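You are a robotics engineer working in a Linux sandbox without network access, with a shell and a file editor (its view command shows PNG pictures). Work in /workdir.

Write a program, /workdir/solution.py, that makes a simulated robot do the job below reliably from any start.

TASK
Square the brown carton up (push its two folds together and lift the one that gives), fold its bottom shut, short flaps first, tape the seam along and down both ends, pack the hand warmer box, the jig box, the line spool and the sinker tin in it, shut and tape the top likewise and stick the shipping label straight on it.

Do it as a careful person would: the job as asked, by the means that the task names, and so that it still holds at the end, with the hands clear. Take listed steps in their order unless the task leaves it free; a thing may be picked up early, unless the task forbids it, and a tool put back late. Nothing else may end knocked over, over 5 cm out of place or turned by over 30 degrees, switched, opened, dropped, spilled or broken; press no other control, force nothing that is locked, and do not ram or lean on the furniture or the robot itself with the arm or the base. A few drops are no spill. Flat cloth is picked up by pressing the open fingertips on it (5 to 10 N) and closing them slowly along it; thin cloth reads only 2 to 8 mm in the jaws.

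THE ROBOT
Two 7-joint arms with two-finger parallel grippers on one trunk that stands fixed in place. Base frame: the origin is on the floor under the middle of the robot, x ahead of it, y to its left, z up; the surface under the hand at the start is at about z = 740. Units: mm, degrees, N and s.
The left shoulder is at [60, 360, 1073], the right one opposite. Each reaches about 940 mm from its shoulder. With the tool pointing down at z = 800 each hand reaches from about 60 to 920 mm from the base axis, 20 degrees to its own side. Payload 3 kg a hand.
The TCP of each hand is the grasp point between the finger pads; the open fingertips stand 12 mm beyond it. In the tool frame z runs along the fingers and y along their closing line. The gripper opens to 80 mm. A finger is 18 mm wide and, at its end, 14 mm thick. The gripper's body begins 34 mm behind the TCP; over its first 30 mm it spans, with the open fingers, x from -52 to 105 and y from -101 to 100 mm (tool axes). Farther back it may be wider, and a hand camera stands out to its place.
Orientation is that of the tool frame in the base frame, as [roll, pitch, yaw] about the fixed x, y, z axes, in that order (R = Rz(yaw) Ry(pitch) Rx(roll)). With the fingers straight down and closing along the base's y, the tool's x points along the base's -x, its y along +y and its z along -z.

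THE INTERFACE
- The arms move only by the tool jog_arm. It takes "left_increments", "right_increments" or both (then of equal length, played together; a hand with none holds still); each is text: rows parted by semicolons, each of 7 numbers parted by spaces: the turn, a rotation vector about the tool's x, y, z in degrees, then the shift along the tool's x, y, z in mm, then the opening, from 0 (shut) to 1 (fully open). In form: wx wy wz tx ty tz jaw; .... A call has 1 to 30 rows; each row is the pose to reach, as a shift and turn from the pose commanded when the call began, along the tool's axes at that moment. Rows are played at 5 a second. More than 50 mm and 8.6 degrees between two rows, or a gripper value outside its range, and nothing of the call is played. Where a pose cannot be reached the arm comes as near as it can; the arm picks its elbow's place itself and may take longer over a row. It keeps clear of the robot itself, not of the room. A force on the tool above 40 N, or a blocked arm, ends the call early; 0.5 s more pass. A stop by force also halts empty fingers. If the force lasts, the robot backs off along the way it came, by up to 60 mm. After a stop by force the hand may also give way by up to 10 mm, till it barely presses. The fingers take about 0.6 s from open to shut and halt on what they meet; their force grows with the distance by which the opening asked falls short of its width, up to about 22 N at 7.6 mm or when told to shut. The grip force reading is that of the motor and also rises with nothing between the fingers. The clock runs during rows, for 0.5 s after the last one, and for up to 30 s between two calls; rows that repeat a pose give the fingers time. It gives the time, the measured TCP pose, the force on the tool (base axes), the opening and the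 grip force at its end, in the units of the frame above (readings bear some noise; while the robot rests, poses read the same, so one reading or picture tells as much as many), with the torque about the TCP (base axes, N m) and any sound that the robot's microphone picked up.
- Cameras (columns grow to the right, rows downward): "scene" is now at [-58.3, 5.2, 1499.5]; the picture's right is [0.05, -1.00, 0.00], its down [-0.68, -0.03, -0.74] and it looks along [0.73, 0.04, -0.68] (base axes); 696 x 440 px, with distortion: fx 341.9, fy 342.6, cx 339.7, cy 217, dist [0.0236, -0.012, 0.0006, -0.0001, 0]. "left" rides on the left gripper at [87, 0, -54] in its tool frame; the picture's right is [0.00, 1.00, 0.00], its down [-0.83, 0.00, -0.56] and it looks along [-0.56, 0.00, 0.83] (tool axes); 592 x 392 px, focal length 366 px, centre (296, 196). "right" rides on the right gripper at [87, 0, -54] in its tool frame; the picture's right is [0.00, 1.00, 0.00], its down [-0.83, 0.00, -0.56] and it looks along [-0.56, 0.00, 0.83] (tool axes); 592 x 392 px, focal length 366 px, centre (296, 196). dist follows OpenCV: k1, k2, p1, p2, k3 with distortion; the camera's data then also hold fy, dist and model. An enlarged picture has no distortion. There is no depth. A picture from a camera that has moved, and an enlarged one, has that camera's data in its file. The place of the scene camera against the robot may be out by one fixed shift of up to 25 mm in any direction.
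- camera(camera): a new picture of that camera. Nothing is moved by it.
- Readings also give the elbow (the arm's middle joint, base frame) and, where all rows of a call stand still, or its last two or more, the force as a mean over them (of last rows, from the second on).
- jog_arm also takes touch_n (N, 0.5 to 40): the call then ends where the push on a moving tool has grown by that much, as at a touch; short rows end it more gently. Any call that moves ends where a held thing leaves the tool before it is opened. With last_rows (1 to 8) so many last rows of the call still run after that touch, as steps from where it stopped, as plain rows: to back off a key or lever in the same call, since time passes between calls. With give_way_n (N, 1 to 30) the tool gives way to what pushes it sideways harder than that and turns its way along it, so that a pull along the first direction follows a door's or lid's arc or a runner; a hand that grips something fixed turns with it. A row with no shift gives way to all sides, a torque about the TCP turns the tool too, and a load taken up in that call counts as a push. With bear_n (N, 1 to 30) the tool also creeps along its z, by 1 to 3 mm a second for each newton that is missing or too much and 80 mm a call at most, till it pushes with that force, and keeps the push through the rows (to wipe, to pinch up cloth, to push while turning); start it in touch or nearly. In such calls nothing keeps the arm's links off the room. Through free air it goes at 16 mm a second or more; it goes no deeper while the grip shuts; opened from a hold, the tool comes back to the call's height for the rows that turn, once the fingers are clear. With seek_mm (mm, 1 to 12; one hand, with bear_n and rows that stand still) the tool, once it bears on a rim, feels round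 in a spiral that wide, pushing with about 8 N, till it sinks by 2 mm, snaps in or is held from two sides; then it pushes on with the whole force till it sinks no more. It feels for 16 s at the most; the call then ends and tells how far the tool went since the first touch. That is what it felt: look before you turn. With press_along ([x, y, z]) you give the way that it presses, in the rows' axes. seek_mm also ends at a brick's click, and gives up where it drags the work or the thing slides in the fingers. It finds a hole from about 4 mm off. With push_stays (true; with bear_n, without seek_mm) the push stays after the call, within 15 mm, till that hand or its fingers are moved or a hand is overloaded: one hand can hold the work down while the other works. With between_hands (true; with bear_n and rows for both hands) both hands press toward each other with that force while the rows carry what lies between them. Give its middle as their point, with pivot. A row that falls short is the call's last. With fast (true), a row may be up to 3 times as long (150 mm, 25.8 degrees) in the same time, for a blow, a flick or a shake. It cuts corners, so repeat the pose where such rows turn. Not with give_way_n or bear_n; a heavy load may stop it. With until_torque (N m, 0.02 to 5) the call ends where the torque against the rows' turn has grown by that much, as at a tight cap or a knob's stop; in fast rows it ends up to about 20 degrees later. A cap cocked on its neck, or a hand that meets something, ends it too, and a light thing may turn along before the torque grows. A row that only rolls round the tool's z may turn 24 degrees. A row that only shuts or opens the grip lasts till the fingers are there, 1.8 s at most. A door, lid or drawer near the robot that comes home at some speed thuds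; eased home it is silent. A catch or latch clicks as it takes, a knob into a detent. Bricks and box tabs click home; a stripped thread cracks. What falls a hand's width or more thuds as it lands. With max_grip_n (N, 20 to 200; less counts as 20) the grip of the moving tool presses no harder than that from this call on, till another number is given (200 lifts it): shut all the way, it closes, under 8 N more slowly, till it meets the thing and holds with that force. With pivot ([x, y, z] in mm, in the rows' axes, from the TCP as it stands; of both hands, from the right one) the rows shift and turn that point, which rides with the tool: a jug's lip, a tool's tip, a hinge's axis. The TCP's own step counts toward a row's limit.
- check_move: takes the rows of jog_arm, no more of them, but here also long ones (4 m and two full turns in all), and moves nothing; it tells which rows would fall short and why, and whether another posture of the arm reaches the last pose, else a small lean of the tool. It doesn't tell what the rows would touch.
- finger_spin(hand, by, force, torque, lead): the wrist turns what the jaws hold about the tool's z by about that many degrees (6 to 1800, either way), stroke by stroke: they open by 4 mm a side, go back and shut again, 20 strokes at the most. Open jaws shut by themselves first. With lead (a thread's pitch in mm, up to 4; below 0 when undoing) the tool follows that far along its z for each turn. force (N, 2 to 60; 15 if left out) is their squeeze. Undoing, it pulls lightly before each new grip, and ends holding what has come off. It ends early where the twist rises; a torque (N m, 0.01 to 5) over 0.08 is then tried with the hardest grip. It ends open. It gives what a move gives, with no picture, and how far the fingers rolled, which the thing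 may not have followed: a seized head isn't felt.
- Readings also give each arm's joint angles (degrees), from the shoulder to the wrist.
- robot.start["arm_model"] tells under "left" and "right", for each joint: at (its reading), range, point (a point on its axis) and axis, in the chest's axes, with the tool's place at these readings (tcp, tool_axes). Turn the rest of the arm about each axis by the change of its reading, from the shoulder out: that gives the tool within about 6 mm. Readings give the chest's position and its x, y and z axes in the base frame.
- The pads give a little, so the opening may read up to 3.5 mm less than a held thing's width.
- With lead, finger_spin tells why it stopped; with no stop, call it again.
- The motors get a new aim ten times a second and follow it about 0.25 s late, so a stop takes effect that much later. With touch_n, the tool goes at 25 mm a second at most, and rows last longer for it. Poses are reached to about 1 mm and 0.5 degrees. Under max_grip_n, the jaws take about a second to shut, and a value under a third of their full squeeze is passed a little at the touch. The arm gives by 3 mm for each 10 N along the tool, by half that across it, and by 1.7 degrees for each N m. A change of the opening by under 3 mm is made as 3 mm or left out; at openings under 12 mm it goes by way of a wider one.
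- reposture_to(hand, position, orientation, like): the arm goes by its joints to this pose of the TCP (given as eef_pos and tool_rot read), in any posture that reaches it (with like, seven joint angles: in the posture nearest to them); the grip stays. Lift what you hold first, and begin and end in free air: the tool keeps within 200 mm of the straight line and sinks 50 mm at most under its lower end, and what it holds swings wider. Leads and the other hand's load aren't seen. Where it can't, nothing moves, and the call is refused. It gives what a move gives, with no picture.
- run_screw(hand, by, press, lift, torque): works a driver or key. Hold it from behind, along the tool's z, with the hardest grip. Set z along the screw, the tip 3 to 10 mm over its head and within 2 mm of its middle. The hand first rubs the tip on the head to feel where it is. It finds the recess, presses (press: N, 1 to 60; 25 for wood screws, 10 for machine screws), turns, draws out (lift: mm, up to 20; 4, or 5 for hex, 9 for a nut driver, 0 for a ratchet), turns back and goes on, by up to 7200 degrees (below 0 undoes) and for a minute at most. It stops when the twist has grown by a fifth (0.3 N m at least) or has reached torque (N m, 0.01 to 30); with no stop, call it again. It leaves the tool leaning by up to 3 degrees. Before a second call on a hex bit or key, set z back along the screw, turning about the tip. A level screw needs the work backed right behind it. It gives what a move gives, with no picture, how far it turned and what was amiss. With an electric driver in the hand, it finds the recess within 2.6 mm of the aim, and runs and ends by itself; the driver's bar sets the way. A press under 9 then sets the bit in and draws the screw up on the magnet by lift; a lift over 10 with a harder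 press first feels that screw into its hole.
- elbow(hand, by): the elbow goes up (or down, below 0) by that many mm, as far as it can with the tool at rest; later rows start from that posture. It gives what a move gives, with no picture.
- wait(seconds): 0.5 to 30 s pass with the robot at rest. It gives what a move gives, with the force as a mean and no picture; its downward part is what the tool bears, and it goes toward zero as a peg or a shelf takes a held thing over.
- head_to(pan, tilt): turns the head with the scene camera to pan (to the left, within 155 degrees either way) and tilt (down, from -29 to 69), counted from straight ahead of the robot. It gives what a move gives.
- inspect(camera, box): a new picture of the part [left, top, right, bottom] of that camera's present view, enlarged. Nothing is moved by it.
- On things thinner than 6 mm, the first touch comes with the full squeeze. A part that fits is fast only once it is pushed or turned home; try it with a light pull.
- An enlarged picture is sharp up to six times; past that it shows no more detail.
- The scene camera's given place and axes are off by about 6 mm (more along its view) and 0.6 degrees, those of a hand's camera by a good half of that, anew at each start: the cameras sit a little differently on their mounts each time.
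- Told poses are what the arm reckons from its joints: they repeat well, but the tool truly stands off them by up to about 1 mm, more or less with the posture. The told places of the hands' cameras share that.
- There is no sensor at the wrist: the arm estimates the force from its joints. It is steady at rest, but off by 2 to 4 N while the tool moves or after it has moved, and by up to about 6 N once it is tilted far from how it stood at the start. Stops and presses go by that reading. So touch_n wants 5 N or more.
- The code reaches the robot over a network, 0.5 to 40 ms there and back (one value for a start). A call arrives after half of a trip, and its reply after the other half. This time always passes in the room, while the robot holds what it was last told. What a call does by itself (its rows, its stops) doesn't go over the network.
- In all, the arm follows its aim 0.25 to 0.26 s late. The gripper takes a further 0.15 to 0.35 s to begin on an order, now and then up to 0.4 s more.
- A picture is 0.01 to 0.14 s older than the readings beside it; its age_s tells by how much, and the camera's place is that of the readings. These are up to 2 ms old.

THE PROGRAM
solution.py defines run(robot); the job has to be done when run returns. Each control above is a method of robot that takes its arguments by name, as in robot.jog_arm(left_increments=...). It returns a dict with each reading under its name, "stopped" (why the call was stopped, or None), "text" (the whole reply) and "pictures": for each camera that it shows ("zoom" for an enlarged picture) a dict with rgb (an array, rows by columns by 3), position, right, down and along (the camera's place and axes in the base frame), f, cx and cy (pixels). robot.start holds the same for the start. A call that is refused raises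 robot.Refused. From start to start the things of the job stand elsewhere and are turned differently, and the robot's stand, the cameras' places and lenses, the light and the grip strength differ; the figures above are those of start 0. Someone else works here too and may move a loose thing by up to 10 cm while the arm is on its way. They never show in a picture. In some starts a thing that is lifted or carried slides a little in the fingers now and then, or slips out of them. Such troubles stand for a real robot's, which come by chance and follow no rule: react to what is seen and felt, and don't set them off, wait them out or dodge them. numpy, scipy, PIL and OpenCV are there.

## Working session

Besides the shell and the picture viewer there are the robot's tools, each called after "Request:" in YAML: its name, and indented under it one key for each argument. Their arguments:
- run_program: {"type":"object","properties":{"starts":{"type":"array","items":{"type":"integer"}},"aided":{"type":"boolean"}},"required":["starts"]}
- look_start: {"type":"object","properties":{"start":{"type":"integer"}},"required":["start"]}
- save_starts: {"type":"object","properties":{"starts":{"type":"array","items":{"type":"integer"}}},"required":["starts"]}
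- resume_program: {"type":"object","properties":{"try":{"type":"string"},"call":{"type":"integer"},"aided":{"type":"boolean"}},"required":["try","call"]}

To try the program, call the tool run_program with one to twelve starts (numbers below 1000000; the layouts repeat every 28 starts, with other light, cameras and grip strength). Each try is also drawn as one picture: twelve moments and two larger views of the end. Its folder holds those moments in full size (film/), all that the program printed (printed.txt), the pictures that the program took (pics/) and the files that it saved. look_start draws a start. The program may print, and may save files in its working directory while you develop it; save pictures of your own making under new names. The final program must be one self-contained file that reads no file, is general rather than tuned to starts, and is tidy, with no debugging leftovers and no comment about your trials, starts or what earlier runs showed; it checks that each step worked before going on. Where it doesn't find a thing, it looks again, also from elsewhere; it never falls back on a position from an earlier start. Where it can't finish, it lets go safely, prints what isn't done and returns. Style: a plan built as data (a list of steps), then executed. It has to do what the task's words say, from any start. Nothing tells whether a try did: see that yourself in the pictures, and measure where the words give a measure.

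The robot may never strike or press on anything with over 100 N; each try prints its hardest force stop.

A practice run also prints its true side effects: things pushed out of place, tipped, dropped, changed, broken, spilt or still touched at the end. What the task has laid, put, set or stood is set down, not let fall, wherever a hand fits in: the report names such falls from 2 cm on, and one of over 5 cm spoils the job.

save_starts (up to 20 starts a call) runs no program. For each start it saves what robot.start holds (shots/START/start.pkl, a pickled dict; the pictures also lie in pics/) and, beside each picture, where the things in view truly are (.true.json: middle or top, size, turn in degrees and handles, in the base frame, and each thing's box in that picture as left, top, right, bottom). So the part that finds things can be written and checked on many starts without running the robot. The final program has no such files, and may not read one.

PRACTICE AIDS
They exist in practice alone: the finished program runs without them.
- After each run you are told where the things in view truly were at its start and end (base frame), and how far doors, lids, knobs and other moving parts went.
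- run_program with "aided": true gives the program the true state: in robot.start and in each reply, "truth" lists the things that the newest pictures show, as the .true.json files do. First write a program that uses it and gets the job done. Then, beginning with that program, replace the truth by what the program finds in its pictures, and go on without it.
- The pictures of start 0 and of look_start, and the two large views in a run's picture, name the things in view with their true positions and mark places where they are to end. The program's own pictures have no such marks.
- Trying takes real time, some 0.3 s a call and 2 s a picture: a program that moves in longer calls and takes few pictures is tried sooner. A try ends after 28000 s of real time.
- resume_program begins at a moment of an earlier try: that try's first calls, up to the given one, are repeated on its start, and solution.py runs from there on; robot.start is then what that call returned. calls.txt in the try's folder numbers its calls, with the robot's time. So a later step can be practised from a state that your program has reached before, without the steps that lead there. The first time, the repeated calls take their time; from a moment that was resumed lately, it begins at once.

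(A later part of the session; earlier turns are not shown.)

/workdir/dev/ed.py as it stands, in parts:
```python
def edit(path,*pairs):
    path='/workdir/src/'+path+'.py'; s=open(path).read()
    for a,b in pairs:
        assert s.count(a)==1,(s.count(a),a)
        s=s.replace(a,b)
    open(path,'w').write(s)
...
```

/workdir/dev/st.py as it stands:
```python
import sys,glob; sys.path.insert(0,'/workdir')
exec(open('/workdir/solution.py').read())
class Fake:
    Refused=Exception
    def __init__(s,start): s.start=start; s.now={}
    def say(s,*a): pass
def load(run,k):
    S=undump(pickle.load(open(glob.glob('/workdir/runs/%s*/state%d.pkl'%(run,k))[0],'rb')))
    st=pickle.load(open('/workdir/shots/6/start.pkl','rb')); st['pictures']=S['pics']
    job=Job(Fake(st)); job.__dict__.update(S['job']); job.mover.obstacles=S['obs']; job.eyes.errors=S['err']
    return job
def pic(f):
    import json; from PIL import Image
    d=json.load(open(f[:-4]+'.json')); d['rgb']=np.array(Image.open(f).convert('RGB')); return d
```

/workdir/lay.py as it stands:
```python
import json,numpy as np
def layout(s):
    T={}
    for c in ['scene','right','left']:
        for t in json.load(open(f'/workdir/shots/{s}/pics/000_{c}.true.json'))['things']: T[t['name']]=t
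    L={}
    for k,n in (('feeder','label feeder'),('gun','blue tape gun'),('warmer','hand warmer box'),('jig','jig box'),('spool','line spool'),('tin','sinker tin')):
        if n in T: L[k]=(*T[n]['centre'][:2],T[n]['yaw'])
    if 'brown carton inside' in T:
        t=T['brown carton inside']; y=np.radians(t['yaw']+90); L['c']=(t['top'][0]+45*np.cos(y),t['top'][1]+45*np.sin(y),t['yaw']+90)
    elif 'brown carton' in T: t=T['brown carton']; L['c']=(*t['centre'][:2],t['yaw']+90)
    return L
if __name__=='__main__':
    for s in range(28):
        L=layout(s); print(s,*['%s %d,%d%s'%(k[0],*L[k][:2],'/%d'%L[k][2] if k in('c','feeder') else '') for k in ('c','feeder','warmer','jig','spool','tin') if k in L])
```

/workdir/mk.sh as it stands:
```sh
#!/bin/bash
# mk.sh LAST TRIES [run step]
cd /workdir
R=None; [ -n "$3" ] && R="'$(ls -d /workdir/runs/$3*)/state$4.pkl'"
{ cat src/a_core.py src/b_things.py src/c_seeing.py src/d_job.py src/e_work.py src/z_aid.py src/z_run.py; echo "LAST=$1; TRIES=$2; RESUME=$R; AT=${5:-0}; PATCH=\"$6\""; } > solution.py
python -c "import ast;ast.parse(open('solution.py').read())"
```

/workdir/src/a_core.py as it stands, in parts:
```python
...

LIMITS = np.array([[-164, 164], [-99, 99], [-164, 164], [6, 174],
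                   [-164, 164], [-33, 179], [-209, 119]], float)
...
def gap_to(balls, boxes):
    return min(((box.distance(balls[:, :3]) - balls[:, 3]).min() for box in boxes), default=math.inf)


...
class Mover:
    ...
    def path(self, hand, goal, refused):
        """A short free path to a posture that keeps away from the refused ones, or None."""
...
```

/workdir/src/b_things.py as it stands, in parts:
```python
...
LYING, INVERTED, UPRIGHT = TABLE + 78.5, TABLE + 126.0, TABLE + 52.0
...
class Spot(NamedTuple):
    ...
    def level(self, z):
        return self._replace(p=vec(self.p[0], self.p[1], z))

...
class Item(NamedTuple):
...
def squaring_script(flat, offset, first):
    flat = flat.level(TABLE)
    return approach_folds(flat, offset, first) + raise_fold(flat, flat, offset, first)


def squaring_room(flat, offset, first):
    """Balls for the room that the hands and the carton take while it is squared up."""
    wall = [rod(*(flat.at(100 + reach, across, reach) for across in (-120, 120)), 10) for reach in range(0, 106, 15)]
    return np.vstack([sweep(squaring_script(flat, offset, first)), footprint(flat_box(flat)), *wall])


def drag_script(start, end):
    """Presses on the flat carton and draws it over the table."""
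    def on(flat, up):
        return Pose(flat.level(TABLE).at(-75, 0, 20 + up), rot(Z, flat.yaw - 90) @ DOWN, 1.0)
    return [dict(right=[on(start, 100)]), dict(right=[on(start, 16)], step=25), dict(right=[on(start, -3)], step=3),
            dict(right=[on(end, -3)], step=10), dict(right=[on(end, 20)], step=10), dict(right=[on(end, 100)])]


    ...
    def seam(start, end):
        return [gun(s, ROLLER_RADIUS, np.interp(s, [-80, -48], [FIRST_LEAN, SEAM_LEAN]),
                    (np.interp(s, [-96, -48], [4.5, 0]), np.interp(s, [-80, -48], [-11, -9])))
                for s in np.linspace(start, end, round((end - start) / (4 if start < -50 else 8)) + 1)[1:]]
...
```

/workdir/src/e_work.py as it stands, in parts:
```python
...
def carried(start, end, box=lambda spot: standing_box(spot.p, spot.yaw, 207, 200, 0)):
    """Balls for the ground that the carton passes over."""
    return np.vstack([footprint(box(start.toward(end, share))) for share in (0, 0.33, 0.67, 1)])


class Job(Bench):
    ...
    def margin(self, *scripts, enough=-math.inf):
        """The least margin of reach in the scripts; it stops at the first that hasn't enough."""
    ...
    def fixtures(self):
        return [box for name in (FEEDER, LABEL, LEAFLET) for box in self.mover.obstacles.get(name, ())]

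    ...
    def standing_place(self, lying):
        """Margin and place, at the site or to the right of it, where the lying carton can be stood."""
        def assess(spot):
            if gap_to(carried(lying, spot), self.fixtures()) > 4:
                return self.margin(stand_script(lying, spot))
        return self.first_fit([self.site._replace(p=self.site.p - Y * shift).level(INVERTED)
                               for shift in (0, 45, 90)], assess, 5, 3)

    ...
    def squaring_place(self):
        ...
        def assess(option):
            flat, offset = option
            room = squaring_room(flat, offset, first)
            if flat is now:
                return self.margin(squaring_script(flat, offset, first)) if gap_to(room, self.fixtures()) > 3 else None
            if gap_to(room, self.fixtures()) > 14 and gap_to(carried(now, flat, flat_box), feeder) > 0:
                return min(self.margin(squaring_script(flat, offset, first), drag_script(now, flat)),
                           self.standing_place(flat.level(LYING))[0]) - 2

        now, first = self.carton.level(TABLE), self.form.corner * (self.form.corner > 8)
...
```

```bash
cd /workdir && sed -n 421,815p src/e_work.py; cat src/f_run.py
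```

```text
            self.see_carton()
        raise Trouble("the carton doesn't stay where it is")

    def rework(self, script_for, form=None, spot=None):
        """Plays a script on the carton, and looks at what came of it."""
        self.make_room(sweep(script_for(self.carton)))
        self.mover.perform(self.ready(script_for, form, spot), True)
        self.arrive()
        self.see_carton()

    def square_up(self):
        if self.form.corner > 80:
            return
        place, offset, elsewhere = self.squaring_place()
        if elsewhere:
            self.make_room(carried(self.carton, place, flat_box), squaring_room(place, offset, 0))
            self.rework(lambda flat: drag_script(flat, place), spot=place)
            place, offset, elsewhere = self.squaring_place()
        if elsewhere:
            raise Trouble("the flat carton isn't where it can be squared up")
        first = self.form.corner * (self.form.corner > 8)
        self.make_room(squaring_room(place, offset, first))
        script = self.ready(lambda flat: squaring_script(flat, offset, first), Form(LYING))
        flat = self.carton.level(TABLE)
        self.mover.perform(script[:1], True)
        if not self.carton_unmoved():
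            raise Trouble("the carton has been moved")
        self.mover.perform(script[1:3], True)
        if not self.mover.shift("right", flat.along * 28, touch=6, step=4):
            raise Trouble("the fingers missed the carton's folds")
        travel = (self.mover.aim["right"].p - fold_lift(flat, offset, first).p) @ flat.along
        self.mover.perform(raise_fold(flat, flat._replace(p=flat.at(travel + 9)), offset, first), True)
        self.arrive()
        self.see_carton()
        if not 80 < self.form.corner < 100:
            raise Trouble("the carton's corners are at %.0f degrees" % self.form.corner)

    def stand(self, z):
        def assess(spot):
            return min(self.standing_place(spot)[0], self.slide_leans(spot)[0])

        if self.form.z == LYING and self.standing_place(self.carton)[0] < (0 if z == UPRIGHT else -6):
            spot = self.first_fit(self.lying_places(self.site), assess, 3, 12)[1]
            if spot:
                self.slide(spot)
        if self.form.z == LYING:
            spot = (self.standing_place(self.carton)[1] or self.site).level(z)
            self.make_room(carried(self.carton, spot))
            self.rework(lambda carton: stand_script(carton, spot), Form(z), spot)
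        if self.form.z != z:
            raise Trouble("the carton doesn't stand")

    def lay_down(self):
        if self.form.z == INVERTED:
            if self.lying_place(self.carton)[0] < 3:
                self.centre()
            spot = self.lying_place(self.carton)[1]
            if not spot:
                raise Trouble("there is no place to lay the carton")
            self.make_room(carried(self.carton, spot), footprint(lying_box(spot)))
            self.rework(lambda carton: tumble_script(carton, spot), Form(LYING, 90, 90, 90), spot)
        if self.form.z != LYING:
            raise Trouble("the carton doesn't lie on its side")

    def slide_leans(self, spot):
        """The best margin for sliding the carton to a spot, and the hands' leans for it."""
        def worth(leans):
            script = slide_script(self.carton, spot, leans)
            room = np.vstack([sweep(script), carried(self.carton, spot)[-99:]])
            return min(self.margin(script), gap_to(room, self.fixtures()))
        spot, lowest = spot.level(self.form.z), self.flaps[1::2].min()
        leans = () if lowest < -15 else (45, 25) if lowest > 60 and self.form.z != LYING else (45,)
        return max(((worth(pair), pair) for pair in itertools.product(leans, repeat=2)), default=(-math.inf, None))

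    def slide(self, spot):
        spot, leans = spot.level(self.form.z), self.slide_leans(spot)[1]
        self.make_room(carried(self.carton, spot))
        self.rework(lambda carton: slide_script(carton, spot, leans, 3 + len(self.packed)), spot=spot)

    def centre(self, script_for=None, load=None):
        """Takes the carton back to its site if it has strayed, unless the script has room and reach as it is."""
        site = self.site.level(self.form.z)
        strayed = max(math.dist(self.carton.p, site.p) / 22, abs(self.carton.yaw - site.yaw) / 8)
        if strayed < 0.5:
            return
        if script_for and strayed < 2 and self.on_table(self.carton.p) > 70:
            script, self.mover.load["right"] = script_for(self.carton), load
            margin, self.mover.load["right"] = self.margin(script), None
            if gap_to(sweep(script), self.fixtures()) > 6 and margin > 3:
                return
        if self.form.z == INVERTED and self.flaps.max() < 25:
            if self.margin(carry_script(self.carton, site)) > -4:
                self.make_room(carried(self.carton, site))
                self.rework(lambda carton: carry_script(carton, site), spot=site)
        elif self.slide_leans(site)[0] > -4:
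            self.slide(site)

    def spread(self, long):
        kind, angles = ("long", slice(0, 4, 2)) if long else ("short", slice(1, 4, 2))
        most = LONG_SPREAD if long else SHORT_SPREAD
        if self.flaps[angles].max() > -33:
            self.centre()
            self.rework(lambda carton: spread_script(carton, long, most), self.form._replace(**{kind: -0.57 * most}))
        if self.flaps[angles].max() > -33:
            raise Trouble("the %s flaps don't stay apart" % kind)

    def fold(self, long):
        def script_for(carton):
            return script(carton, min(self.flaps[angles].min(), 0))

        kind, angles = ("long", slice(0, 4, 2)) if long else ("short", slice(1, 4, 2))
        script, rest, least = (long_flaps_script, 52, 35) if long else (short_flaps_script, 87, 65)
        if self.flaps[angles].min() < least:
            self.centre(script_for)
            self.rework(script_for, self.form._replace(**{kind: rest}))
        if self.flaps[angles].min() < least:
            raise Trouble("the %s flaps don't stay folded" % kind)

    def roll_tape(self):
        """Runs the gun over the seam, feeling for the first end and keeping the roller pressed on."""
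        mover = self.mover
        self.ready(taping_script, self.form._replace(long=90, short=90))
        self.check_hold("right")
        if DEV: print('drift %.0f'%drift(self.gun_seen, self.eyes.whole("right")),end=' ')
        if drift(self.gun_seen, self.eyes.whole("right")) > 9:
            raise Trouble("the tape gun has slid in the fingers")
        mover.heard.clear()
        mover.perform(tape_start_script(self.carton)[1:], True)
        carton = self.felt(self.carton, -self.carton.along)
        for push in (11, 14, 17):
            if not mover.has_heard("rip"):
                if DEV: print('push',push,end=' ')
                self.roll(*tape_press_script(carton, push))
        if not mover.has_heard("rip"):
            mover.shift("right", carton.along * -40, step=8)
            raise Trouble("the tape's end doesn't stick")
        for k in range(len(tape_run_script(carton))):
            line = tape_run_script(carton)[k]
            climb, normal = line.pop("climb", False), line.pop("feel", None)
            rolled = self.roll(line)
            for _ in range(4 * climb):
                if (self.roller(mover.aim["right"]) - self.roller(mover.measured("right"))) @ carton.along > 5:
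                    carton = carton._replace(p=carton.at(up=2.5))
                    if DEV: print('climb',end=' ')
                    mover.shift("right", Z * 2.5)
            if rolled and normal is not None:
                carton = self.felt(carton, normal)
        mover.heard.clear()
        for further in (0, 5, 10):
            if not mover.has_heard("snap"):
                self.roll(*cut_script(carton, further))
        mover.perform(tape_end_script(carton), True)
        self.arrive()

    def roll(self, line):
        """Plays a line of the taping; False if the roller caught. The tape ties the gun to the carton, so it goes on."""
        mover = self.mover
        try:
            mover.move(**line)
        except Trouble:
            self.check_hold("right")
            return False
        return mover.gap("right") < GUN_WIDTH + 3.5

    @staticmethod
    def roller(hand):
        return hand.p + hand.R @ GUN_GRASP.R.T @ (ROLLER - GUN_GRASP.p)

    def felt(self, carton, normal):
        """The carton, shifted so that its face with this normal lies against the roller."""
        roller = self.roller(self.mover.measured("right"))
        beyond = (roller - carton.p) @ normal - (53 + ROLLER_RADIUS if normal[2] else END)
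        if DEV: print('%.1f'%beyond,end=' ')
        shift = (carton.p + normal * beyond - self.carton.p) @ yawed(carton.yaw)
        return carton._replace(p=self.carton.p + yawed(carton.yaw) @ np.clip(shift, (-17, 0, -6), (12, 0, 10)))

    def bare_places(self):
        """Those parts of the seam and of the ends that show no tape."""
        views = self.see_carton()
        carton = self.carton
        places = {"the seam at %d" % along: (Z, [carton.at(along + step, 0, 53) for step in (-4, 0, 4)])
                  for along in range(-90, 91, 20)}
        for side, name in ((1, "left"), (-1, "right")):
            places["the %s end" % name] = (carton.along * side,
                                           [carton.at(HALF_LENGTH * side, 0, 53 - down) for down in (24, 28, 32)])
        bare = []
        for name, (normal, points) in places.items():
            def squareness(view):
                return unit(view.p - points[1]) @ normal if view.shows(points[1], 20) else -1
            if max(map(squareness, views)) < 0.5:
                hand = "left" if (points[1] - carton.p) @ carton.along > 0 else "right"
                views.append(self.look_from(hand, points[1], bearing(carton.p - points[1]), 330, (50, 40)))
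            view = max(views, key=squareness)
            middle, beside = (view.saturation([point + carton.across * off for point in points for off in offs])
                              for offs in ((-9, -4, 4, 9), (-52, -44, 44, 52)))
            if DEV: self.mover.robot.say('sat',name,'%.0f'%(100*(middle-beside)))
            if middle - beside < 0.07:
                bare.append(name)
        return bare

    def tape(self):
        if self.form.long < 80 or self.bare_places():
            self.centre(taping_script, gun_load(GUN_GRASP))
            self.make_room(sweep(taping_script(self.carton)))
            self.take(GUN)
            self.roll_tape()
            self.mover.park("left")
            self.put_down(GUN)
        bare = self.bare_places()
        if bare or self.form.long < 80:
            raise Trouble("there is no tape on " + ", ".join(bare or ["the flaps"]))

    def return_gun(self):
        self.glance()
        if not self.gun_at_home:
            self.take(GUN)
            self.put(GUN, self.gun_home)

    def is_inside(self, name):
        view = self.look_from("left", self.carton.p, self.carton.yaw - 90, 330, (12, 20))
        rows, columns = np.nonzero(view.mask(ITEMS[name].colour))
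        points = view.on_level(np.column_stack([columns, rows]), TABLE + 30)
        inside = standing_box(self.carton.p, self.carton.yaw, 200, 150, 100).distance(points) == 0
        return inside.sum() * (view.depth(self.carton.p - Z * 25) / view.f) ** 2 > 150

    def pack(self, name):
        mover, item = self.mover, ITEMS[name]
        if name in self.packed:
            return
        self.take(name)
        script = self.ready(lambda carton: packing_script(carton, item))
        self.check_hold("left")
        mover.perform(script[:-1], True)
        mover.move(**script[-1])
        if mover.measured("left").p[2] - packing_pose(self.carton, item).p[2] > 14:
            raise Trouble("the hand doesn't get down into the carton")
        self.let_go("left", (item.width + 12) / 80)
        mover.shift("left", Z * 50, step=12)
        mover.shift("left", Z * 80)
        if not self.is_inside(name):
            raise Trouble("the %s isn't in the carton" % name)
        self.packed.add(name)
        self.see_carton()

    # ---- the label

    def label_place(self):
        """Where the carton is to stand for its label, which hand takes that, and on which side its camera goes."""
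        def assess(option):
            spot, hold = option
            peel, lay = peel_script(self.spots[LABEL], *hold), lay_script(spot, *hold) + dab_script(spot, hold[0])
            spare = 0 if spot is self.carton else 10
            if (gap_to(sweep(peel), [carton_box(spot, 3)]) > 10 + spare and self.on_table(spot.p) > 90 + spare
                    and gap_to(sweep(lay), self.fixtures()) > spare):
                margin = min(reach[hold], self.margin(lay))
                return margin + 4 if margin < 0 or not spare else min(margin, self.slide_leans(spot)[0])

        reach = {hold: self.margin(peel_script(self.spots[LABEL], *hold)) for hold in itertools.product(HANDS, (1, -1))}
        spots = [Spot(self.carton.p + heading(yaw) * shift, yaw)
                 for shift in range(-260, 201, 20) for yaw in (135, 120, 110, 100, 90, 80, 70)]
        spots.sort(key=lambda spot: math.dist(spot.p, self.carton.p) + 1.5 * abs(spot.yaw - self.carton.yaw))
        options = itertools.product([self.carton] + spots, [hold for hold in reach if reach[hold] > 2])
        option = self.first_fit(options, assess, 5, 60)[1]
        if not option:
            raise Trouble("there is no room to take the label")
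        return option

    def see_label(self):
        """How the label has shifted and turned in the fingers, to the other hand's camera."""
        holder = self.label_hold[0]
        hand = self.mover.measured(holder)
        sheet = [block((-LABEL_WIDTH / 2, 0, -LABEL_LENGTH / 2), (LABEL_WIDTH / 2, 0, LABEL_LENGTH / 2))]

        def model(values):
            held = held_label(*values)
            return set_at(sheet, hand.p + hand.R @ held.p, hand.R @ held.R)
        view = self.eyes.zoom(other(holder), hand.p + hand.R[:, 2] * 60, 130)
        found = fit([view], Looks(("white",), ("table", "card", "amber", "dark")), model,
                    [(0, 0, 0, 0)], (4, 3, 3, 4), 0.7, (3, 1, 1, 10))
        if DEV: print('label',found.values.round(1),round(found.seen,2),round(found.wrong,2),end=' ')
        if found.seen < 0.2:
            self.held[holder] = self.mover.load[holder] = None
            raise Trouble("the label isn't in the fingers")
        sure = found.wrong < 0.1 and (np.abs(found.values) < (25, 20, 20, 35)).all()
        return found.values[:3] * (np.abs(found.values[:3]) > (5, 3, 2)) * sure

    def take_label(self):
        if LABEL in self.held.values():
            return
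        if LABEL not in self.spots:
            self.find(LABEL)
        for _ in range(5):
            label = self.spots[LABEL]
            spot, self.label_hold = self.label_place()
            hand = self.label_hold[0]
            if spot is not self.carton:
                self.slide(spot)
                continue
            self.mover.grip(**{hand: 1.0})
            views = [self.look_from(hand, label.p, label.yaw, 260)]
            if not self.locate(LABEL, views):
                self.find(FEEDER)
                self.find(LABEL)
            elif math.dist(label.p, self.spots[LABEL].p) < 10:
                break
        else:
            raise Trouble("the way to the label doesn't come clear")
        self.mover.perform(peel_script(self.spots[LABEL], *self.label_hold))
        self.forget(LABEL)
        self.held[hand], self.mover.load[hand] = LABEL, rod((0, 0, 20), (0, 0, 90), 40)

    def stick_label(self):
        if not self.label_laid:
            self.take_label()
        mover, hand = self.mover, self.label_hold[0]
        if self.label_laid:
            self.rework(lambda carton: [{other(hand): [dab(facing(carton, hand), -42, 110, 0.45)]},
                                        *dab_script(carton, hand)])
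        else:
            self.ready(lambda carton: lay_script(carton, *self.label_hold))
            script = lay_script(self.carton, *self.label_hold, self.see_label())
            mover.move(**script[0], step=10)
            self.label_laid, self.held[hand], mover.load[hand] = True, None, None
            mover.perform(script[1:] + dab_script(self.carton, hand), True)
        views = self.see_carton()
        meant = Spot(facing(self.carton, hand).at(0, LABEL_OFFSET), self.carton.yaw)
        kind = KINDS[LABEL]._replace(looks=Looks(("white",), ("card", "amber", "table")), z=self.carton.p[2] + 53)
        stuck = fit_kind(views, kind, [meant])
        if DEV: print('stuck',stuck and ((stuck.p-meant.p)[:2].round(1),round(stuck.yaw-meant.yaw,1)),end=' ')
        if not stuck or abs(stuck.yaw - meant.yaw) > 5 or math.dist(stuck.p[:2], meant.p[:2]) > 40:
            self.label_laid = not self.locate(LABEL, self.eyes.look(self.spots[FEEDER].p, 130))
            raise Trouble("the label doesn't lie flat and straight on the carton")

    # ---- after trouble

    def clear_hands(self):
        """Lets go of the carton and lifts the hands off the work, the one with the tape gun first."""
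        mover = self.mover
        for hand in HANDS:
            if self.held[hand] and not self.holds(hand):
                self.forget(self.held[hand])
                self.held[hand] = mover.load[hand] = None
        for hand in HANDS[::-1]:
            if not self.held[hand] and mover.aim[hand].jaw < 0.3:
                mover.grip(**{hand: 0.5})
            pose = mover.aim[hand]
            if clearances(*mover.body(hand), mover.boxes()).min() < 30:
                with contextlib.suppress(Trouble, mover.robot.Refused):
                    mover.move(**{hand: [pose.backed(15).raised(15), pose.backed(30).raised(130)]}, step=20)

    def recover(self):
        self.clear_hands()
        if self.carton and self.site:
            self.see_carton()
            self.glance()
            for name in {*ITEMS, GUN} & {*self.held.values()}:
                self.put_down(name)
            for name in {*ITEMS, GUN} - {*self.spots, *self.packed}:
                if name in ITEMS and self.form.z == UPRIGHT and self.is_inside(name):
                    self.packed.add(name)
                else:
                    self.find(name)

    def give_up(self):
        """Sets down what the hands hold, and takes them out of the way."""
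        self.clear_hands()
        for name in self.held.values():
            with contextlib.suppress(Trouble, self.mover.robot.Refused):
                if name == GUN:
                    self.put(GUN, self.gun_home)
                elif name in ITEMS:
                    self.put(name, self.free_spot(name, footprint(self.extent)))
        with contextlib.suppress(Trouble, self.mover.robot.Refused):
            self.mover.park(*HANDS)


ATTEMPTS = 8
PLAN = [
    ("find the things", Job.survey),
    ("choose a place to work", Job.choose_site),
    ("square the carton up", Job.square_up),
    ("stand it bottom up", Job.stand, INVERTED),
    ("fold the short bottom flaps", Job.fold, False),
    ("fold the long bottom flaps", Job.fold, True),
    ("tape the bottom", Job.tape),
    ("lay it on its side", Job.lay_down),
    ("stand it upright", Job.stand, UPRIGHT),
    ("bend the short top flaps apart", Job.spread, False),
    ("bend the long top flaps apart", Job.spread, True),
    *[("pack the " + name, Job.pack, name) for name in ITEMS],
    ("fold the short top flaps", Job.fold, False),
    ("fold the long top flaps", Job.fold, True),
    ("tape the top", Job.tape),
    ("stick the label on", Job.stick_label),
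    ("put the tape gun back", Job.return_gun)]


def run(robot):
    job = Job(robot)
    for number, (title, action, *arguments) in enumerate(PLAN):
        for attempt in range(ATTEMPTS):
            try:
                if attempt:
                    job.recover()
                action(job, *arguments)
                break
            except (Trouble, robot.Refused) as trouble:
                print("%s: %s" % (title, trouble))
        else:
            job.give_up()
            print("Not done: " + "; ".join(step[0] for step in PLAN[number:]))
            return
    job.mover.park(*HANDS)
    print("The carton is packed, taped and labelled.")
```

```bash
cd /workdir && grep -n "^def \|^[A-Z_, ]* = " src/b_things.py | head -120; sed -n '/^def tape_start_script/,/^def taping_script/p' src/b_things.py; cat dev/all28.py; cat src/z_run.py
```

```text
5:HALF_LENGTH, HALF_WIDTH = 103.5, 78.5
6:LONG_CREASE, SHORT_CREASE, FLAP = 51.0, 47.0, 76.0
7:LYING, INVERTED, UPRIGHT = TABLE + 78.5, TABLE + 126.0, TABLE + 52.0
8:LABEL_HEIGHT, LABEL_LENGTH, LABEL_WIDTH = TABLE + 75.0, 114.0, 76.0
9:LABEL_FREE, LABEL_OFFSET = 98.0, 30.0
45:ITEMS = {"hand warmer box": Item(80, 52, 34, False, "orange", 0),
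49:GRIP_DEPTH = 12.0
52:ROLLER, ROLLER_RADIUS, GUN_WIDTH = vec(141.5, -50.5, 0), 12.0, 22.0
53:HANDLE, ROLL, ROLL_WIDTH = vec(-48, -18, -2.5), vec(37, 7.5, 0), 50.0
54:GUN_GRASPS = [Pose(HANDLE + Z * 10.5, frame(vec(sind(lean), 0, -cosd(lean)), y=Y * side))
56:GUN_GRASP = GUN_GRASPS[0]
57:GUN_BALLS = np.vstack([rod((-140, -18, 0), (-20, -18, 0), 19), rod((100, -28, 0), ROLLER, 22),
61:def gun_boxes(gun):
67:def feeder_boxes(feeder):
71:def label_boxes(label):
75:def item_boxes(item, spot):
82:def flat_box(flat):
86:def lying_box(carton):
90:def carton_box(carton, flaps=FLAP, spread=0.0):
97:def together(pairs, **options):
102:def fold_block(flat, offset, lean, back=0.0, up=0.0):
104:    R = frame(-Z * cosd(lean) - flat.along * sind(lean), x=flat.along)
109:def fold_lift(flat, offset, angle, back=0.0, up=0.0):
111:    R = frame(-Z * cosd(10) + flat.along * sind(10), y=flat.along)
117:def approach_folds(flat, offset, first):
124:def raise_fold(flat, pushed, offset, first):
140:def squaring_script(flat, offset, first):
145:def squaring_room(flat, offset, first):
151:def drag_script(start, end):
159:def flap_pinch(carton, pitch, up, jaw=0.0):
163:    R = frame(-out * cosd(23) - carton.along * sind(23), x=-carton.along)
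169:def set_down_script(end):
174:def stand_script(start, end):
183:def carry_script(start, end):
190:def tumble_script(start, end):
199:            R = frame(push * cosd(tilt) + lean * sind(tilt), x=-lean)
209:def on_flap(crease, inward, angle, radius, R, gap):
223:def short_flaps_script(carton, first=0.0):
237:def leaning_apart(carton, side, lean, tilt=10.0):
243:def long_flaps_script(carton, first=0.0):
256:def spread_script(carton, long, most):
267:                R = frame(-Z * cosd(12) - out * sind(12), x=out)
278:def top_press(carton, along, across, R, jaw, up=0.0):
284:def seam_hold(carton, up):
286:    R = frame(-Z * cosd(16) - carton.along * sind(16), x=carton.along)
290:def side_hold(carton, up):
296:def gun_pose(carton, along, up, lean, push=(0.0, 0.0)):
298:    R = frame(np.cross(Z, carton.along), x=carton.along * sind(lean) - Z * cosd(lean))
305:END, TAIL = HALF_LENGTH + ROLLER_RADIUS, -47.0
306:FIRST_LEAN, SEAM_LEAN, LAST_LEAN = -5.0, 25.0, -68.0
309:def tape_start_script(carton):
318:def tape_press_script(carton, push):
323:def tape_run_script(carton):
360:def cut_script(carton, further=0.0):
366:def tape_end_script(carton):
372:def taping_script(carton):
377:def gun_load(grasp):
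381:def overturned(grasp):
386:def is_overturned(grasp):
390:OVERTURNED_GRASPS = [overturned(GUN_GRASPS[k].moved(vec(-10, 0, -6))) for k in (1, 0, 2)]
393:def gun_grasp_pose(gun, grasp, roll):
394:    R = rot(Z, gun.yaw) @ rot(X, 180 * is_overturned(grasp))
398:def turning_scripts(handle, side):
411:def slide_script(start, end, leans, squeeze=3.0):
416:            R = frame(-carton.along * side * sind(lean) - Z * cosd(lean), x=-Z)
426:def topple_script(hand, middle, thickness, way, side):
442:def draw_script(hand, top, shift, yaw, lean):
444:    R = rot(Z, yaw) @ rot(Y, lean) @ DOWN
452:def item_grasp(item, spot, turn, roll):
454:    R = rot(Z, spot.yaw + turn) @ rot(X, roll) @ DOWN
458:def item_load(item):
463:def packing_pose(carton, item):
467:    R = rot(Z, place.yaw + yaw) @ rot(X, roll) @ rot(Y, pitch) @ DOWN
472:def packing_script(carton, item):
477:def label_pose(tip, ahead, tilt, side, jaw):
479:    R = frame(ahead * cosd(tilt) - Z * sind(tilt), x=np.cross(Z, ahead) * side)
483:def peel_script(label, hand, side):
494:def held_label(along, aside, turn, droop=0.0):
496:    R = rot(X, droop) @ rot(Y, turn)
500:def label_laid(carton, side, hold, slope):
509:def dab(carton, along, up, jaw):
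510:    R = frame(carton.along * sind(20) - Z * cosd(20), x=-carton.along)
514:def facing(carton, hand):
519:def lay_script(carton, hand, side, hold=(0, 0, 0)):
531:def dab_script(carton, hand):
def tape_start_script(carton):
    def gun(*place):
        return gun_pose(carton, *place)
    return [dict(left=[seam_hold(carton, 90)], right=[gun(-END - 45, TAIL + 20, FIRST_LEAN)]),
            dict(left=[seam_hold(carton, 10)], step=15), dict(left=[seam_hold(carton, -9)], step=4),
            dict(right=[gun(-END - 18, TAIL, FIRST_LEAN)], step=20),
            dict(right=[gun(-END, TAIL, FIRST_LEAN, (6, 0))], step=4)]


def tape_press_script(carton, push):
    """Presses the tape's end on harder."""
    return [dict(right=[gun_pose(carton, -END, TAIL + up, FIRST_LEAN, (push, 0)) for up in (0, 0, 2, 2, 0)])]


def tape_run_script(carton):
    """Rolls up one end, along the seam and down the other end.

    The gun leans against the face that it rolls on, so that the wrist's give keeps the push even;
    it stays upright till it has climbed the first corner, where a leaning gun would dig in.
    After a line with feel, the roller shows where the face with that normal truly is."""
    def gun(*place):
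        return gun_pose(carton, *place)

    def corner(side, leans, pushes, lead):
        """Round the long flaps' ends, and round the end wall's rim, which lies a little lower."""
        poses = []
        for angle in (0, 10, 20, 30, 45, 59, 61, 75, 90)[::side]:
            out = vec(side * sind(angle), cosd(angle))
            edge = vec(side * 100, 0) if angle < 60 else vec(side * HALF_LENGTH, -6)
            lean, push = (np.interp(angle, (0, 45, 90), values) for values in (leans, pushes))
            poses.append(gun(*(edge + ROLLER_RADIUS * out), lean, vec(lead * cosd(angle), 0) - push * out))
        return poses

    def seam(start, end):
        return [gun(s, ROLLER_RADIUS, np.interp(s, [-80, -48], [FIRST_LEAN, SEAM_LEAN]),
                    (np.interp(s, [-96, -48], [4.5, 0]), np.interp(s, [-80, -48], [-11, -9])))
                for s in np.linspace(start, end, round((end - start) / (4 if start < -50 else 8)) + 1)[1:]]
    return [dict(right=[gun(-END, z, FIRST_LEAN, (np.interp(z, [-16, -8], [11, 6]), 0))
                        for z in np.linspace(TAIL, -10, 8)]),
            dict(right=corner(-1, [FIRST_LEAN] * 3, (10, 8, 6), 4.5) + seam(-100, -92), climb=True),
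            dict(right=seam(-92, -80), climb=True, feel=Z),
            dict(right=seam(-80, -48), feel=Z), dict(right=seam(-48, -36)),
            dict(left=[seam_hold(carton, 25)], step=10), dict(left=[side_hold(carton, 25)]),
            dict(left=[side_hold(carton, 8)], step=8), dict(left=[side_hold(carton, -10)], step=3),
            dict(right=seam(-36, 20), feel=Z), dict(right=seam(20, 92), feel=Z),
            dict(right=corner(1, (SEAM_LEAN, 3, -50), (9, 13, 18), 0) + [gun(END, -12, LAST_LEAN, (-19, 0))],
                 turn=4, feel=carton.along),
            dict(right=[gun(END, -14, LAST_LEAN, (-10, 0))], feel=carton.along),
            dict(right=[gun(END, z, LAST_LEAN, (-9, 0)) for z in np.linspace(-16, TAIL + 3, 7)])]


def cut_script(carton, further=0.0):
    """Tips the gun till its blade cuts the tape."""
    return [dict(right=[gun_pose(carton, END - further / 2, TAIL, lean + further, (-4, 0))
                        for lean in (-52, -44, -38)], turn=2)]


def tape_end_script(carton):
    return [dict(right=[gun_pose(carton, END + 35, TAIL, -45)], step=5),
            dict(left=[side_hold(carton, 30).moved(carton.across * 10),
                       side_hold(carton, 110).moved(carton.across * 25)])]


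def taping_script(carton):
exec(open('/workdir/dev/st.py').read())
from lay import layout
import multiprocessing as mp
def make(s):
    st=pickle.load(open('/workdir/shots/%d/start.pkl'%s,'rb')); job=Job(Fake(st)); L=layout(s)
    v=job.eyes.frames['scene']; job.table=table_outline(v)
    x,y,a=L['c']; job.note_carton(FLAT,(x,y,a+90,2,0,0,0,0)); job.heading_for=job.carton
    f=x-187+14; c=Spot(vec(x,y,0),a)
    job.table=np.float32([c.at(u,w)[:2] for u,w in ((-173,-560+y),(-173,930+y),(500,930+y),(500,-560+y))])
    for k,n in (('warmer','hand warmer box'),('jig','jig box'),('spool','line spool'),('tin','sinker tin'),('gun',GUN)):
        if k in L: job.note(n,Spot(vec(*L[k][:2],KINDS[n].z),L[k][2]))
    if GUN not in job.spots: job.note(GUN,Spot(vec(x,y-380,769),0))
    T={t['name']:t for c in ('scene','left','right') for t in __import__('json').load(open('/workdir/shots/%d/pics/000_%s.true.json'%(s,c)))['things']}
    t=T['shipping label']; lab=Spot(vec(*t['centre']),t['yaw']+90); job.note(LABEL,lab); job.note(FEEDER,Spot(lab.at(26),lab.yaw).level(777.5))
    return job
def one(s):
    job=make(s); t0=time.time(); o='%2d c%s f%s'%(s,job.carton.p[:2].round(),job.spots[FEEDER].p[:2].round())
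    try:
        job.choose_site(); S=job.site; o+=' site %d,%d,%d m%.0f'%(*S.p[:2],S.yaw,job.margin(*work_scripts(S)))
        p,off,e=job.squaring_place(); o+=' sq %s %d'%((p.p-job.carton.p)[:2].round() if e else '-',off)
        m,sp=job.standing_place(p.level(LYING)); o+=' st %.0f %s'%(m,sp and round(sp.p[1]-S.p[1]))
        m,ly=job.lying_place(S); sp=job.standing_place(ly)[1]; o+=' ly %.0f %d'%(m,sp.p[1]-S.p[1])
        job.note_carton(Form(UPRIGHT),(*sp.p[:2],S.yaw,90,0,0,0,0)); o+=' sl %.0f'%job.slide_leans(S)[0]
        job.note_carton(Form(UPRIGHT,90,90,90),(*S.p[:2],S.yaw-5,90,90,90,90,90)); sp,side=job.label_place()
        o+=' label %s %s%d'%('-' if sp is job.carton else '%d,%d,%d'%(*sp.p[:2],sp.yaw),side[0][0],side[1])
    except Trouble as e: o+=' TROUBLE %s'%e
    return o+' %.0fs'%(time.time()-t0)
if __name__=='__main__':
    for o in mp.Pool(2).imap(one,eval(sys.argv[1])): print(o,flush=True)

import pickle,traceback,time,os
TN={GUN:'blue tape gun'}
class Dev(Job):
    def note(s,name,spot):
        Job.note(s,name,spot); t=s.mover.robot.now.get(TN.get(name,name)) if "now" in s.mover.robot.__dict__ else None
        if t: s.mover.robot.say('SEEN',name,(spot.p-t['centre']).round(1),round(wrap(spot.yaw-t['yaw']-90*(name in(LABEL,FEEDER)),KINDS[name].turns.stop),1))
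    def note_carton(s,form,values):
        Job.note_carton(s,form,values); T=s.mover.robot.recent(); e=''
        t=T.get('brown carton')
        if t:
            o=vec(*t['centre']); a=Spot(o,t['yaw']%180)
            if form.z!=LYING: o=o+a.across*76.75*np.sign((s.carton.p-o)@a.across)
            e='err %s %.1f'%((s.carton.p-o)[:2].round(1),wrap(s.carton.yaw-a.yaw,180))
        msg='  C %s %s'%(' '.join('%.0f'%v for v in values),e)+' '+angles(T)
        s.mover.robot.say(msg)
    def see_carton(s):
        s.lv=Job.see_carton(s); return s.lv
    def bare_places(s):
        b=Job.bare_places(s); v=s.lv[0]; o=[]
        for a in (-60,60):
            xs=np.arange(-60,61.); sat=np.array([v.saturation([s.carton.at(a+d,x,53) for d in (-4,0,4)]) for x in xs]); m=sat>np.percentile(sat,20)+.14
            o.append('%.0f/%d'%(xs[m].mean(),m.sum()) if m.any() else '-')
        print('off',*o,end=' '); return b
KEEP=('table','spots','carton','form','flaps','expected','heading_for','site','gun_home','reserved','held','grasp','extent','gun_at_home','label_hold','label_laid','packed','tipped')
def dump(v):
    if isinstance(v,tuple) and hasattr(v,'_fields'): return ('NT',type(v).__name__,[dump(x) for x in v])
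    if isinstance(v,dict): return {k:dump(x) for k,x in v.items()}
    if isinstance(v,list): return [dump(x) for x in v]
    return v
def undump(v):
    if isinstance(v,tuple) and len(v)==3 and isinstance(v[0],str) and v[0]=='NT': return globals()[v[1]](*[undump(x) for x in v[2]])
    if isinstance(v,dict): return {k:undump(x) for k,x in v.items()}
    if isinstance(v,list): return [undump(x) for x in v]
    return v
def run(robot):
    r=Log(robot); first=0
    if RESUME:
        S=undump(pickle.load(open(RESUME,'rb'))); first=S['k']; r.n=S['n']
        r.start=dict(robot.start,pictures=S['pics'])
    job=Dev(r); job.mover.job=job; r.job=job
    if RESUME:
        for a in ('carton','heading_for'):
            if S['job'][a] and S['job'][a].p[2]==794: S['job'][a]=S['job'][a].level(UPRIGHT)
        for a in ('form','expected'):
            if S['job'][a].z==794: S['job'][a]=S['job'][a]._replace(z=UPRIGHT)
        job.__dict__.update({a:b for a,b in S['job'].items() if b is not None}); job.mover.obstacles=S['obs']; job.mover.load=S['load']; job.mover.aim=S['aim']; job.eyes.errors=S['err']
        if job.carton: job.block_carton(job.form.z,(*job.carton.p[:2],job.carton.yaw,job.form.corner,*job.flaps))
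        if AT:
            r.n=abs(AT); job.mover.aim={h:job.mover.measured(h).opened(min(1,job.mover.gap(h)/80)) for h in HANDS}
        job.eyes.frames['scene']=View('scene',S['head'],None); job.eyes.frames['scene'].correct(S['err']['scene']); r.head=S['head']
        exec(PATCH)
    for k,(title,action,*args) in enumerate(PLAN):
        if k<first: continue
        pickle.dump(dump(dict(k=k,n=r.n,job={a:getattr(job,a,None) for a in KEEP},obs=job.mover.obstacles,load=job.mover.load,aim=job.mover.aim,err=job.eyes.errors,pics=r.start['pictures'],head=r.head)),open('state%d.pkl'%k,'wb'))
        if k>LAST: break
        r.say('STEP',k,title); t0=time.time(); n0=r.n
        for attempt in range(TRIES):
            try:
                if attempt or (AT>0 and k==first): job.recover()
                action(job,*args); break
            except (Trouble,robot.Refused) as e: print('  TROUBLE #%d'%r.n,title,e); r.say('TROUBLE',e)
            except Exception: print(traceback.format_exc()[-700:]); return
        else:
            if GIVEUP: job.give_up()
            return
        print('%d@%d'%(k,n0),*sorted(set(h[7:].replace('a ','') for h in job.mover.heard)),*([job.site.p[:2],round(job.site.yaw)] if k==1 else []),end='; '); job.mover.heard.clear()
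_play=Mover.play
def _p(s,rows,touch):
    r=_play(s,rows,touch); j=getattr(s,'job',None)
    if j and j.held['right']==GUN and 'right' in rows and GUNLOG:
        c=j.carton; f=lambda h:(h.p+h.R@j.grasp.R.T@(ROLLER-j.grasp.p)-c.at(up=53))@np.column_stack([c.along,c.across,Z])
        F=s.force('right')@np.column_stack([c.along,c.across,Z])
        if np.linalg.norm(f(s.aim['right']))<170: print('   ro',f(s.measured('right')).round().astype(int),'aim',f(s.aim['right']).round().astype(int),'F',F.round().astype(int),'g',s.gap('right'),*[l[7:] for l in s.last['text'].split('\n') if l.startswith('heard')])
    return r
Mover.play=_p
GUNLOG=False; GIVEUP=False
DEV=True
```

```bash
cd /workdir && cat dev/ed.py && cat > /tmp/e1.py <<'E'
import sys; sys.path.insert(0,'/workdir/dev')
from ed import *
edit('a_core',("[-164, 164], [6, 174],","[-164, 164], [6, 167],"))
edit('b_things',("""+ seam(-100, -92), climb=True),
            dict(right=seam(-92, -80), climb=True, feel=Z),
""","""+ seam(-100, -94), climb=True, feel=Z),
            dict(right=seam(-94, -87), climb=True, feel=Z), dict(right=seam(-87, -80), climb=True, feel=Z),
"""))
edit('e_work',("""            room = squaring_room(flat, offset, first)
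            if flat is now:
                return self.margin(squaring_script(flat, offset, first)) if gap_to(room, self.fixtures()) > 3 else None
            if gap_to(room, self.fixtures()) > 14 and gap_to(carried(now, flat, flat_box), feeder) > 0:
                return min(self.margin(squaring_script(flat, offset, first), drag_script(now, flat)),
                           self.standing_place(flat.level(LYING))[0]) - 2
""","""            room = gap_to(squaring_room(flat, offset, first), self.fixtures())
            if flat is now and room > 3:
                return min(self.margin(squaring_script(flat, offset, first)),
                           self.standing_place(flat.level(LYING))[0] + 6)
            if room > 14 and gap_to(carried(now, flat, flat_box), feeder) > 0:
                return min(self.margin(squaring_script(flat, offset, first), drag_script(now, flat)),
                           self.standing_place(flat.level(LYING))[0]) - 2
"""))
E
cp -r src /tmp/src_bak_12; ./mk.sh 99 8; OMP_NUM_THREADS=1 python dev/all28.py "range(28)" > /tmp/all_before.txt 2>&1; python /tmp/e1.py && ./mk.sh 99 8 && OMP_NUM_THREADS=1 python dev/all28.py "range(28)" > /tmp/all_after.txt 2>&1; diff <(sed 's/ [0-9]*s$//' /tmp/all_before.txt) <(sed 's/ [0-9]*s$//' /tmp/all_after.txt)
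```

```text
def edit(path,*pairs):
    path='/workdir/src/'+path+'.py'; s=open(path).read()
    for a,b in pairs:
        assert s.count(a)==1,(s.count(a),a)
        s=s.replace(a,b)
    open(path,'w').write(s)
def cut(path,start,end,new=''):
    path='/workdir/src/'+path+'.py'; s=open(path).read()
    assert s.count(start)==1,(s.count(start),start)
    i=s.index(start); j=s.index(end,i+1) if end else len(s)
    open(path,'w').write(s[:i]+new+s[j:])
4,6c4,6
<  3 c[ 680. -193.] f[912.  21.] site 630,-60,120 m12 sq - 0 st 23 0 ly 24 0 sl 32 label 630,-180,90 l1
<  4 c[ 700. -225.] f[864. -24.] site 640,-60,120 m12 sq [-60.   0.] 0 st 17 0 ly 20 0 sl 16 label 640,-220,90 l1
<  5 c[ 700. -275.] f[ 904. -162.] site 650,-60,121 m13 sq [-30.   0.] 0 st 15 0 ly 17 0 sl 15 label 630,-25,120 r1
---
>  3 c[ 680. -193.] f[912.  21.] site 630,-60,120 m12 sq - 0 st 19 0 ly 19 0 sl 32 label 630,-180,90 l1
>  4 c[ 700. -225.] f[864. -24.] site 640,-60,120 m12 sq [-60.   0.] 0 st 10 0 ly 20 0 sl 16 label 640,-220,90 l1
>  5 c[ 700. -275.] f[ 904. -162.] site 650,-60,121 m13 sq [-30.   0.] 0 st 8 0 ly 17 0 sl 15 label 630,-25,120 r1
9,12c9,12
<  8 c[ 650. -275.] f[822. -91.] site 590,-60,118 m12 sq [-60.  20.] 0 st 8 0 ly 22 0 sl 11 label 590,80,90 l1
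<  9 c[ 650. -175.] f[833.  21.] site 600,-60,118 m12 sq [-45. -20.] 0 st 16 0 ly 23 0 sl 31 label 606,-78,110 l1
< 10 c[ 650. -125.] f[818. 120.] site 600,-60,118 m12 sq [-30. -20.] 0 st 24 0 ly 23 0 sl 31 label 606,-78,110 l1
< 11 c[ 700. -275.] f[857.   3.] site 650,-60,121 m13 sq [-30.   0.] 0 st 15 0 ly 17 0 sl 18 label 650,-160,90 l1
---
>  8 c[ 650. -275.] f[822. -91.] site 590,-60,118 m12 sq [-60.  80.] 0 st 7 0 ly 15 0 sl 11 label 590,80,90 l1
>  9 c[ 650. -175.] f[833.  21.] site 600,-60,118 m12 sq [-45. -20.] 0 st 9 0 ly 16 0 sl 31 label 606,-78,110 l1
> 10 c[ 650. -125.] f[818. 120.] site 600,-60,118 m12 sq [-30. -20.] 0 st 17 0 ly 16 0 sl 31 label 606,-78,110 l1
> 11 c[ 700. -275.] f[857.   3.] site 650,-60,121 m13 sq [-30.   0.] 0 st 8 0 ly 17 0 sl 18 label 650,-160,90 l1
15c15
< 14 c[ 699. -167.] f[744.  98.] site 630,-100,120 m12 sq [-41. -44.] 0 st 16 0 ly 10 0 sl 24 label - l1
---
> 14 c[ 699. -167.] f[744.  98.] site 610,-120,119 m11 sq [-41. -44.] 0 st 10 0 ly 4 0 sl 30 label 630,-154,120 l1
17,21c17,21
< 16 c[ 662. -128.] f[876. 133.] site 620,-60,119 m11 sq - 0 st 26 0 ly 25 0 sl 33 label - l1
< 17 c[ 650. -275.] f[849. -87.] site 600,-60,118 m12 sq [-30. -20.] 0 st 7 0 ly 23 0 sl 22 label 600,-200,90 l1
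< 18 c[ 577. -214.] f[796. -28.] site 580,-60,118 m11 sq - 0 st 9 0 ly 21 0 sl 13 label 525,90,110 l-1
< 19 c[ 650. -125.] f[820. 119.] site 600,-60,118 m12 sq - 0 st 29 0 ly 23 0 sl 31 label - l1
< 20 c[ 600. -225.] f[794. -53.] site 580,-80,118 m11 sq [-45.   0.] 0 st 6 0 ly 18 0 sl 14 label 530,6,120 l-1
---
> 16 c[ 662. -128.] f[876. 133.] site 620,-60,119 m11 sq - 0 st 26 0 ly 18 0 sl 33 label - l1
> 17 c[ 650. -275.] f[849. -87.] site 600,-60,118 m12 sq [-45.  60.] 0 st 7 0 ly 16 0 sl 22 label 600,-200,90 l1
> 18 c[ 577. -214.] f[796. -28.] site 580,-60,118 m11 sq - 0 st 2 -45 ly 14 0 sl 13 label 525,90,110 l-1
> 19 c[ 650. -125.] f[820. 119.] site 600,-60,118 m12 sq - 0 st 22 0 ly 16 0 sl 31 label - l1
> 20 c[ 600. -225.] f[794. -53.] site 580,-80,118 m11 sq [-45.  60.] 0 st 9 0 ly 11 0 sl 14 label 530,6,120 l-1
23,24c23,24
< 22 c[ 700. -225.] f[881.  -4.] site 650,-60,121 m13 sq [-45.   0.] 0 st 16 0 ly 17 0 sl 26 label 677,-217,100 l1
< 23 c[ 650. -225.] f[838. -38.] site 600,-60,118 m12 sq [-45.   0.] 0 st 13 0 ly 23 0 sl 27 label 600,-180,90 l1
---
> 22 c[ 700. -225.] f[881.  -4.] site 650,-60,121 m13 sq [-45.   0.] 0 st 11 0 ly 17 0 sl 26 label 677,-217,100 l1
> 23 c[ 650. -225.] f[838. -38.] site 600,-60,118 m12 sq [-45.  20.] 0 st 7 0 ly 16 0 sl 27 label 600,-180,90 l1
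26,28c26,28
< 25 c[ 650. -225.] f[844.   0.] site 600,-60,118 m12 sq [-30.   0.] 0 st 14 0 ly 23 0 sl 31 label 624,-197,100 l1
< 26 c[ 650. -225.] f[769. 101.] site 600,-60,118 m12 sq - 0 st 18 0 ly 20 0 sl 31 label 641,-172,110 l1
< 27 c[ 650. -125.] f[826. 122.] site 600,-60,118 m12 sq - 0 st 29 0 ly 23 0 sl 31 label - l1
---
> 25 c[ 650. -225.] f[844.   0.] site 600,-60,118 m12 sq [-30.   0.] 0 st 7 0 ly 16 0 sl 31 label 624,-197,100 l1
> 26 c[ 650. -225.] f[769. 101.] site 600,-60,118 m12 sq - 0 st 11 0 ly 13 0 sl 31 label 641,-172,110 l1
> 27 c[ 650. -125.] f[826. 122.] site 600,-60,118 m12 sq - 0 st 22 0 ly 16 0 sl 31 label - l1
```

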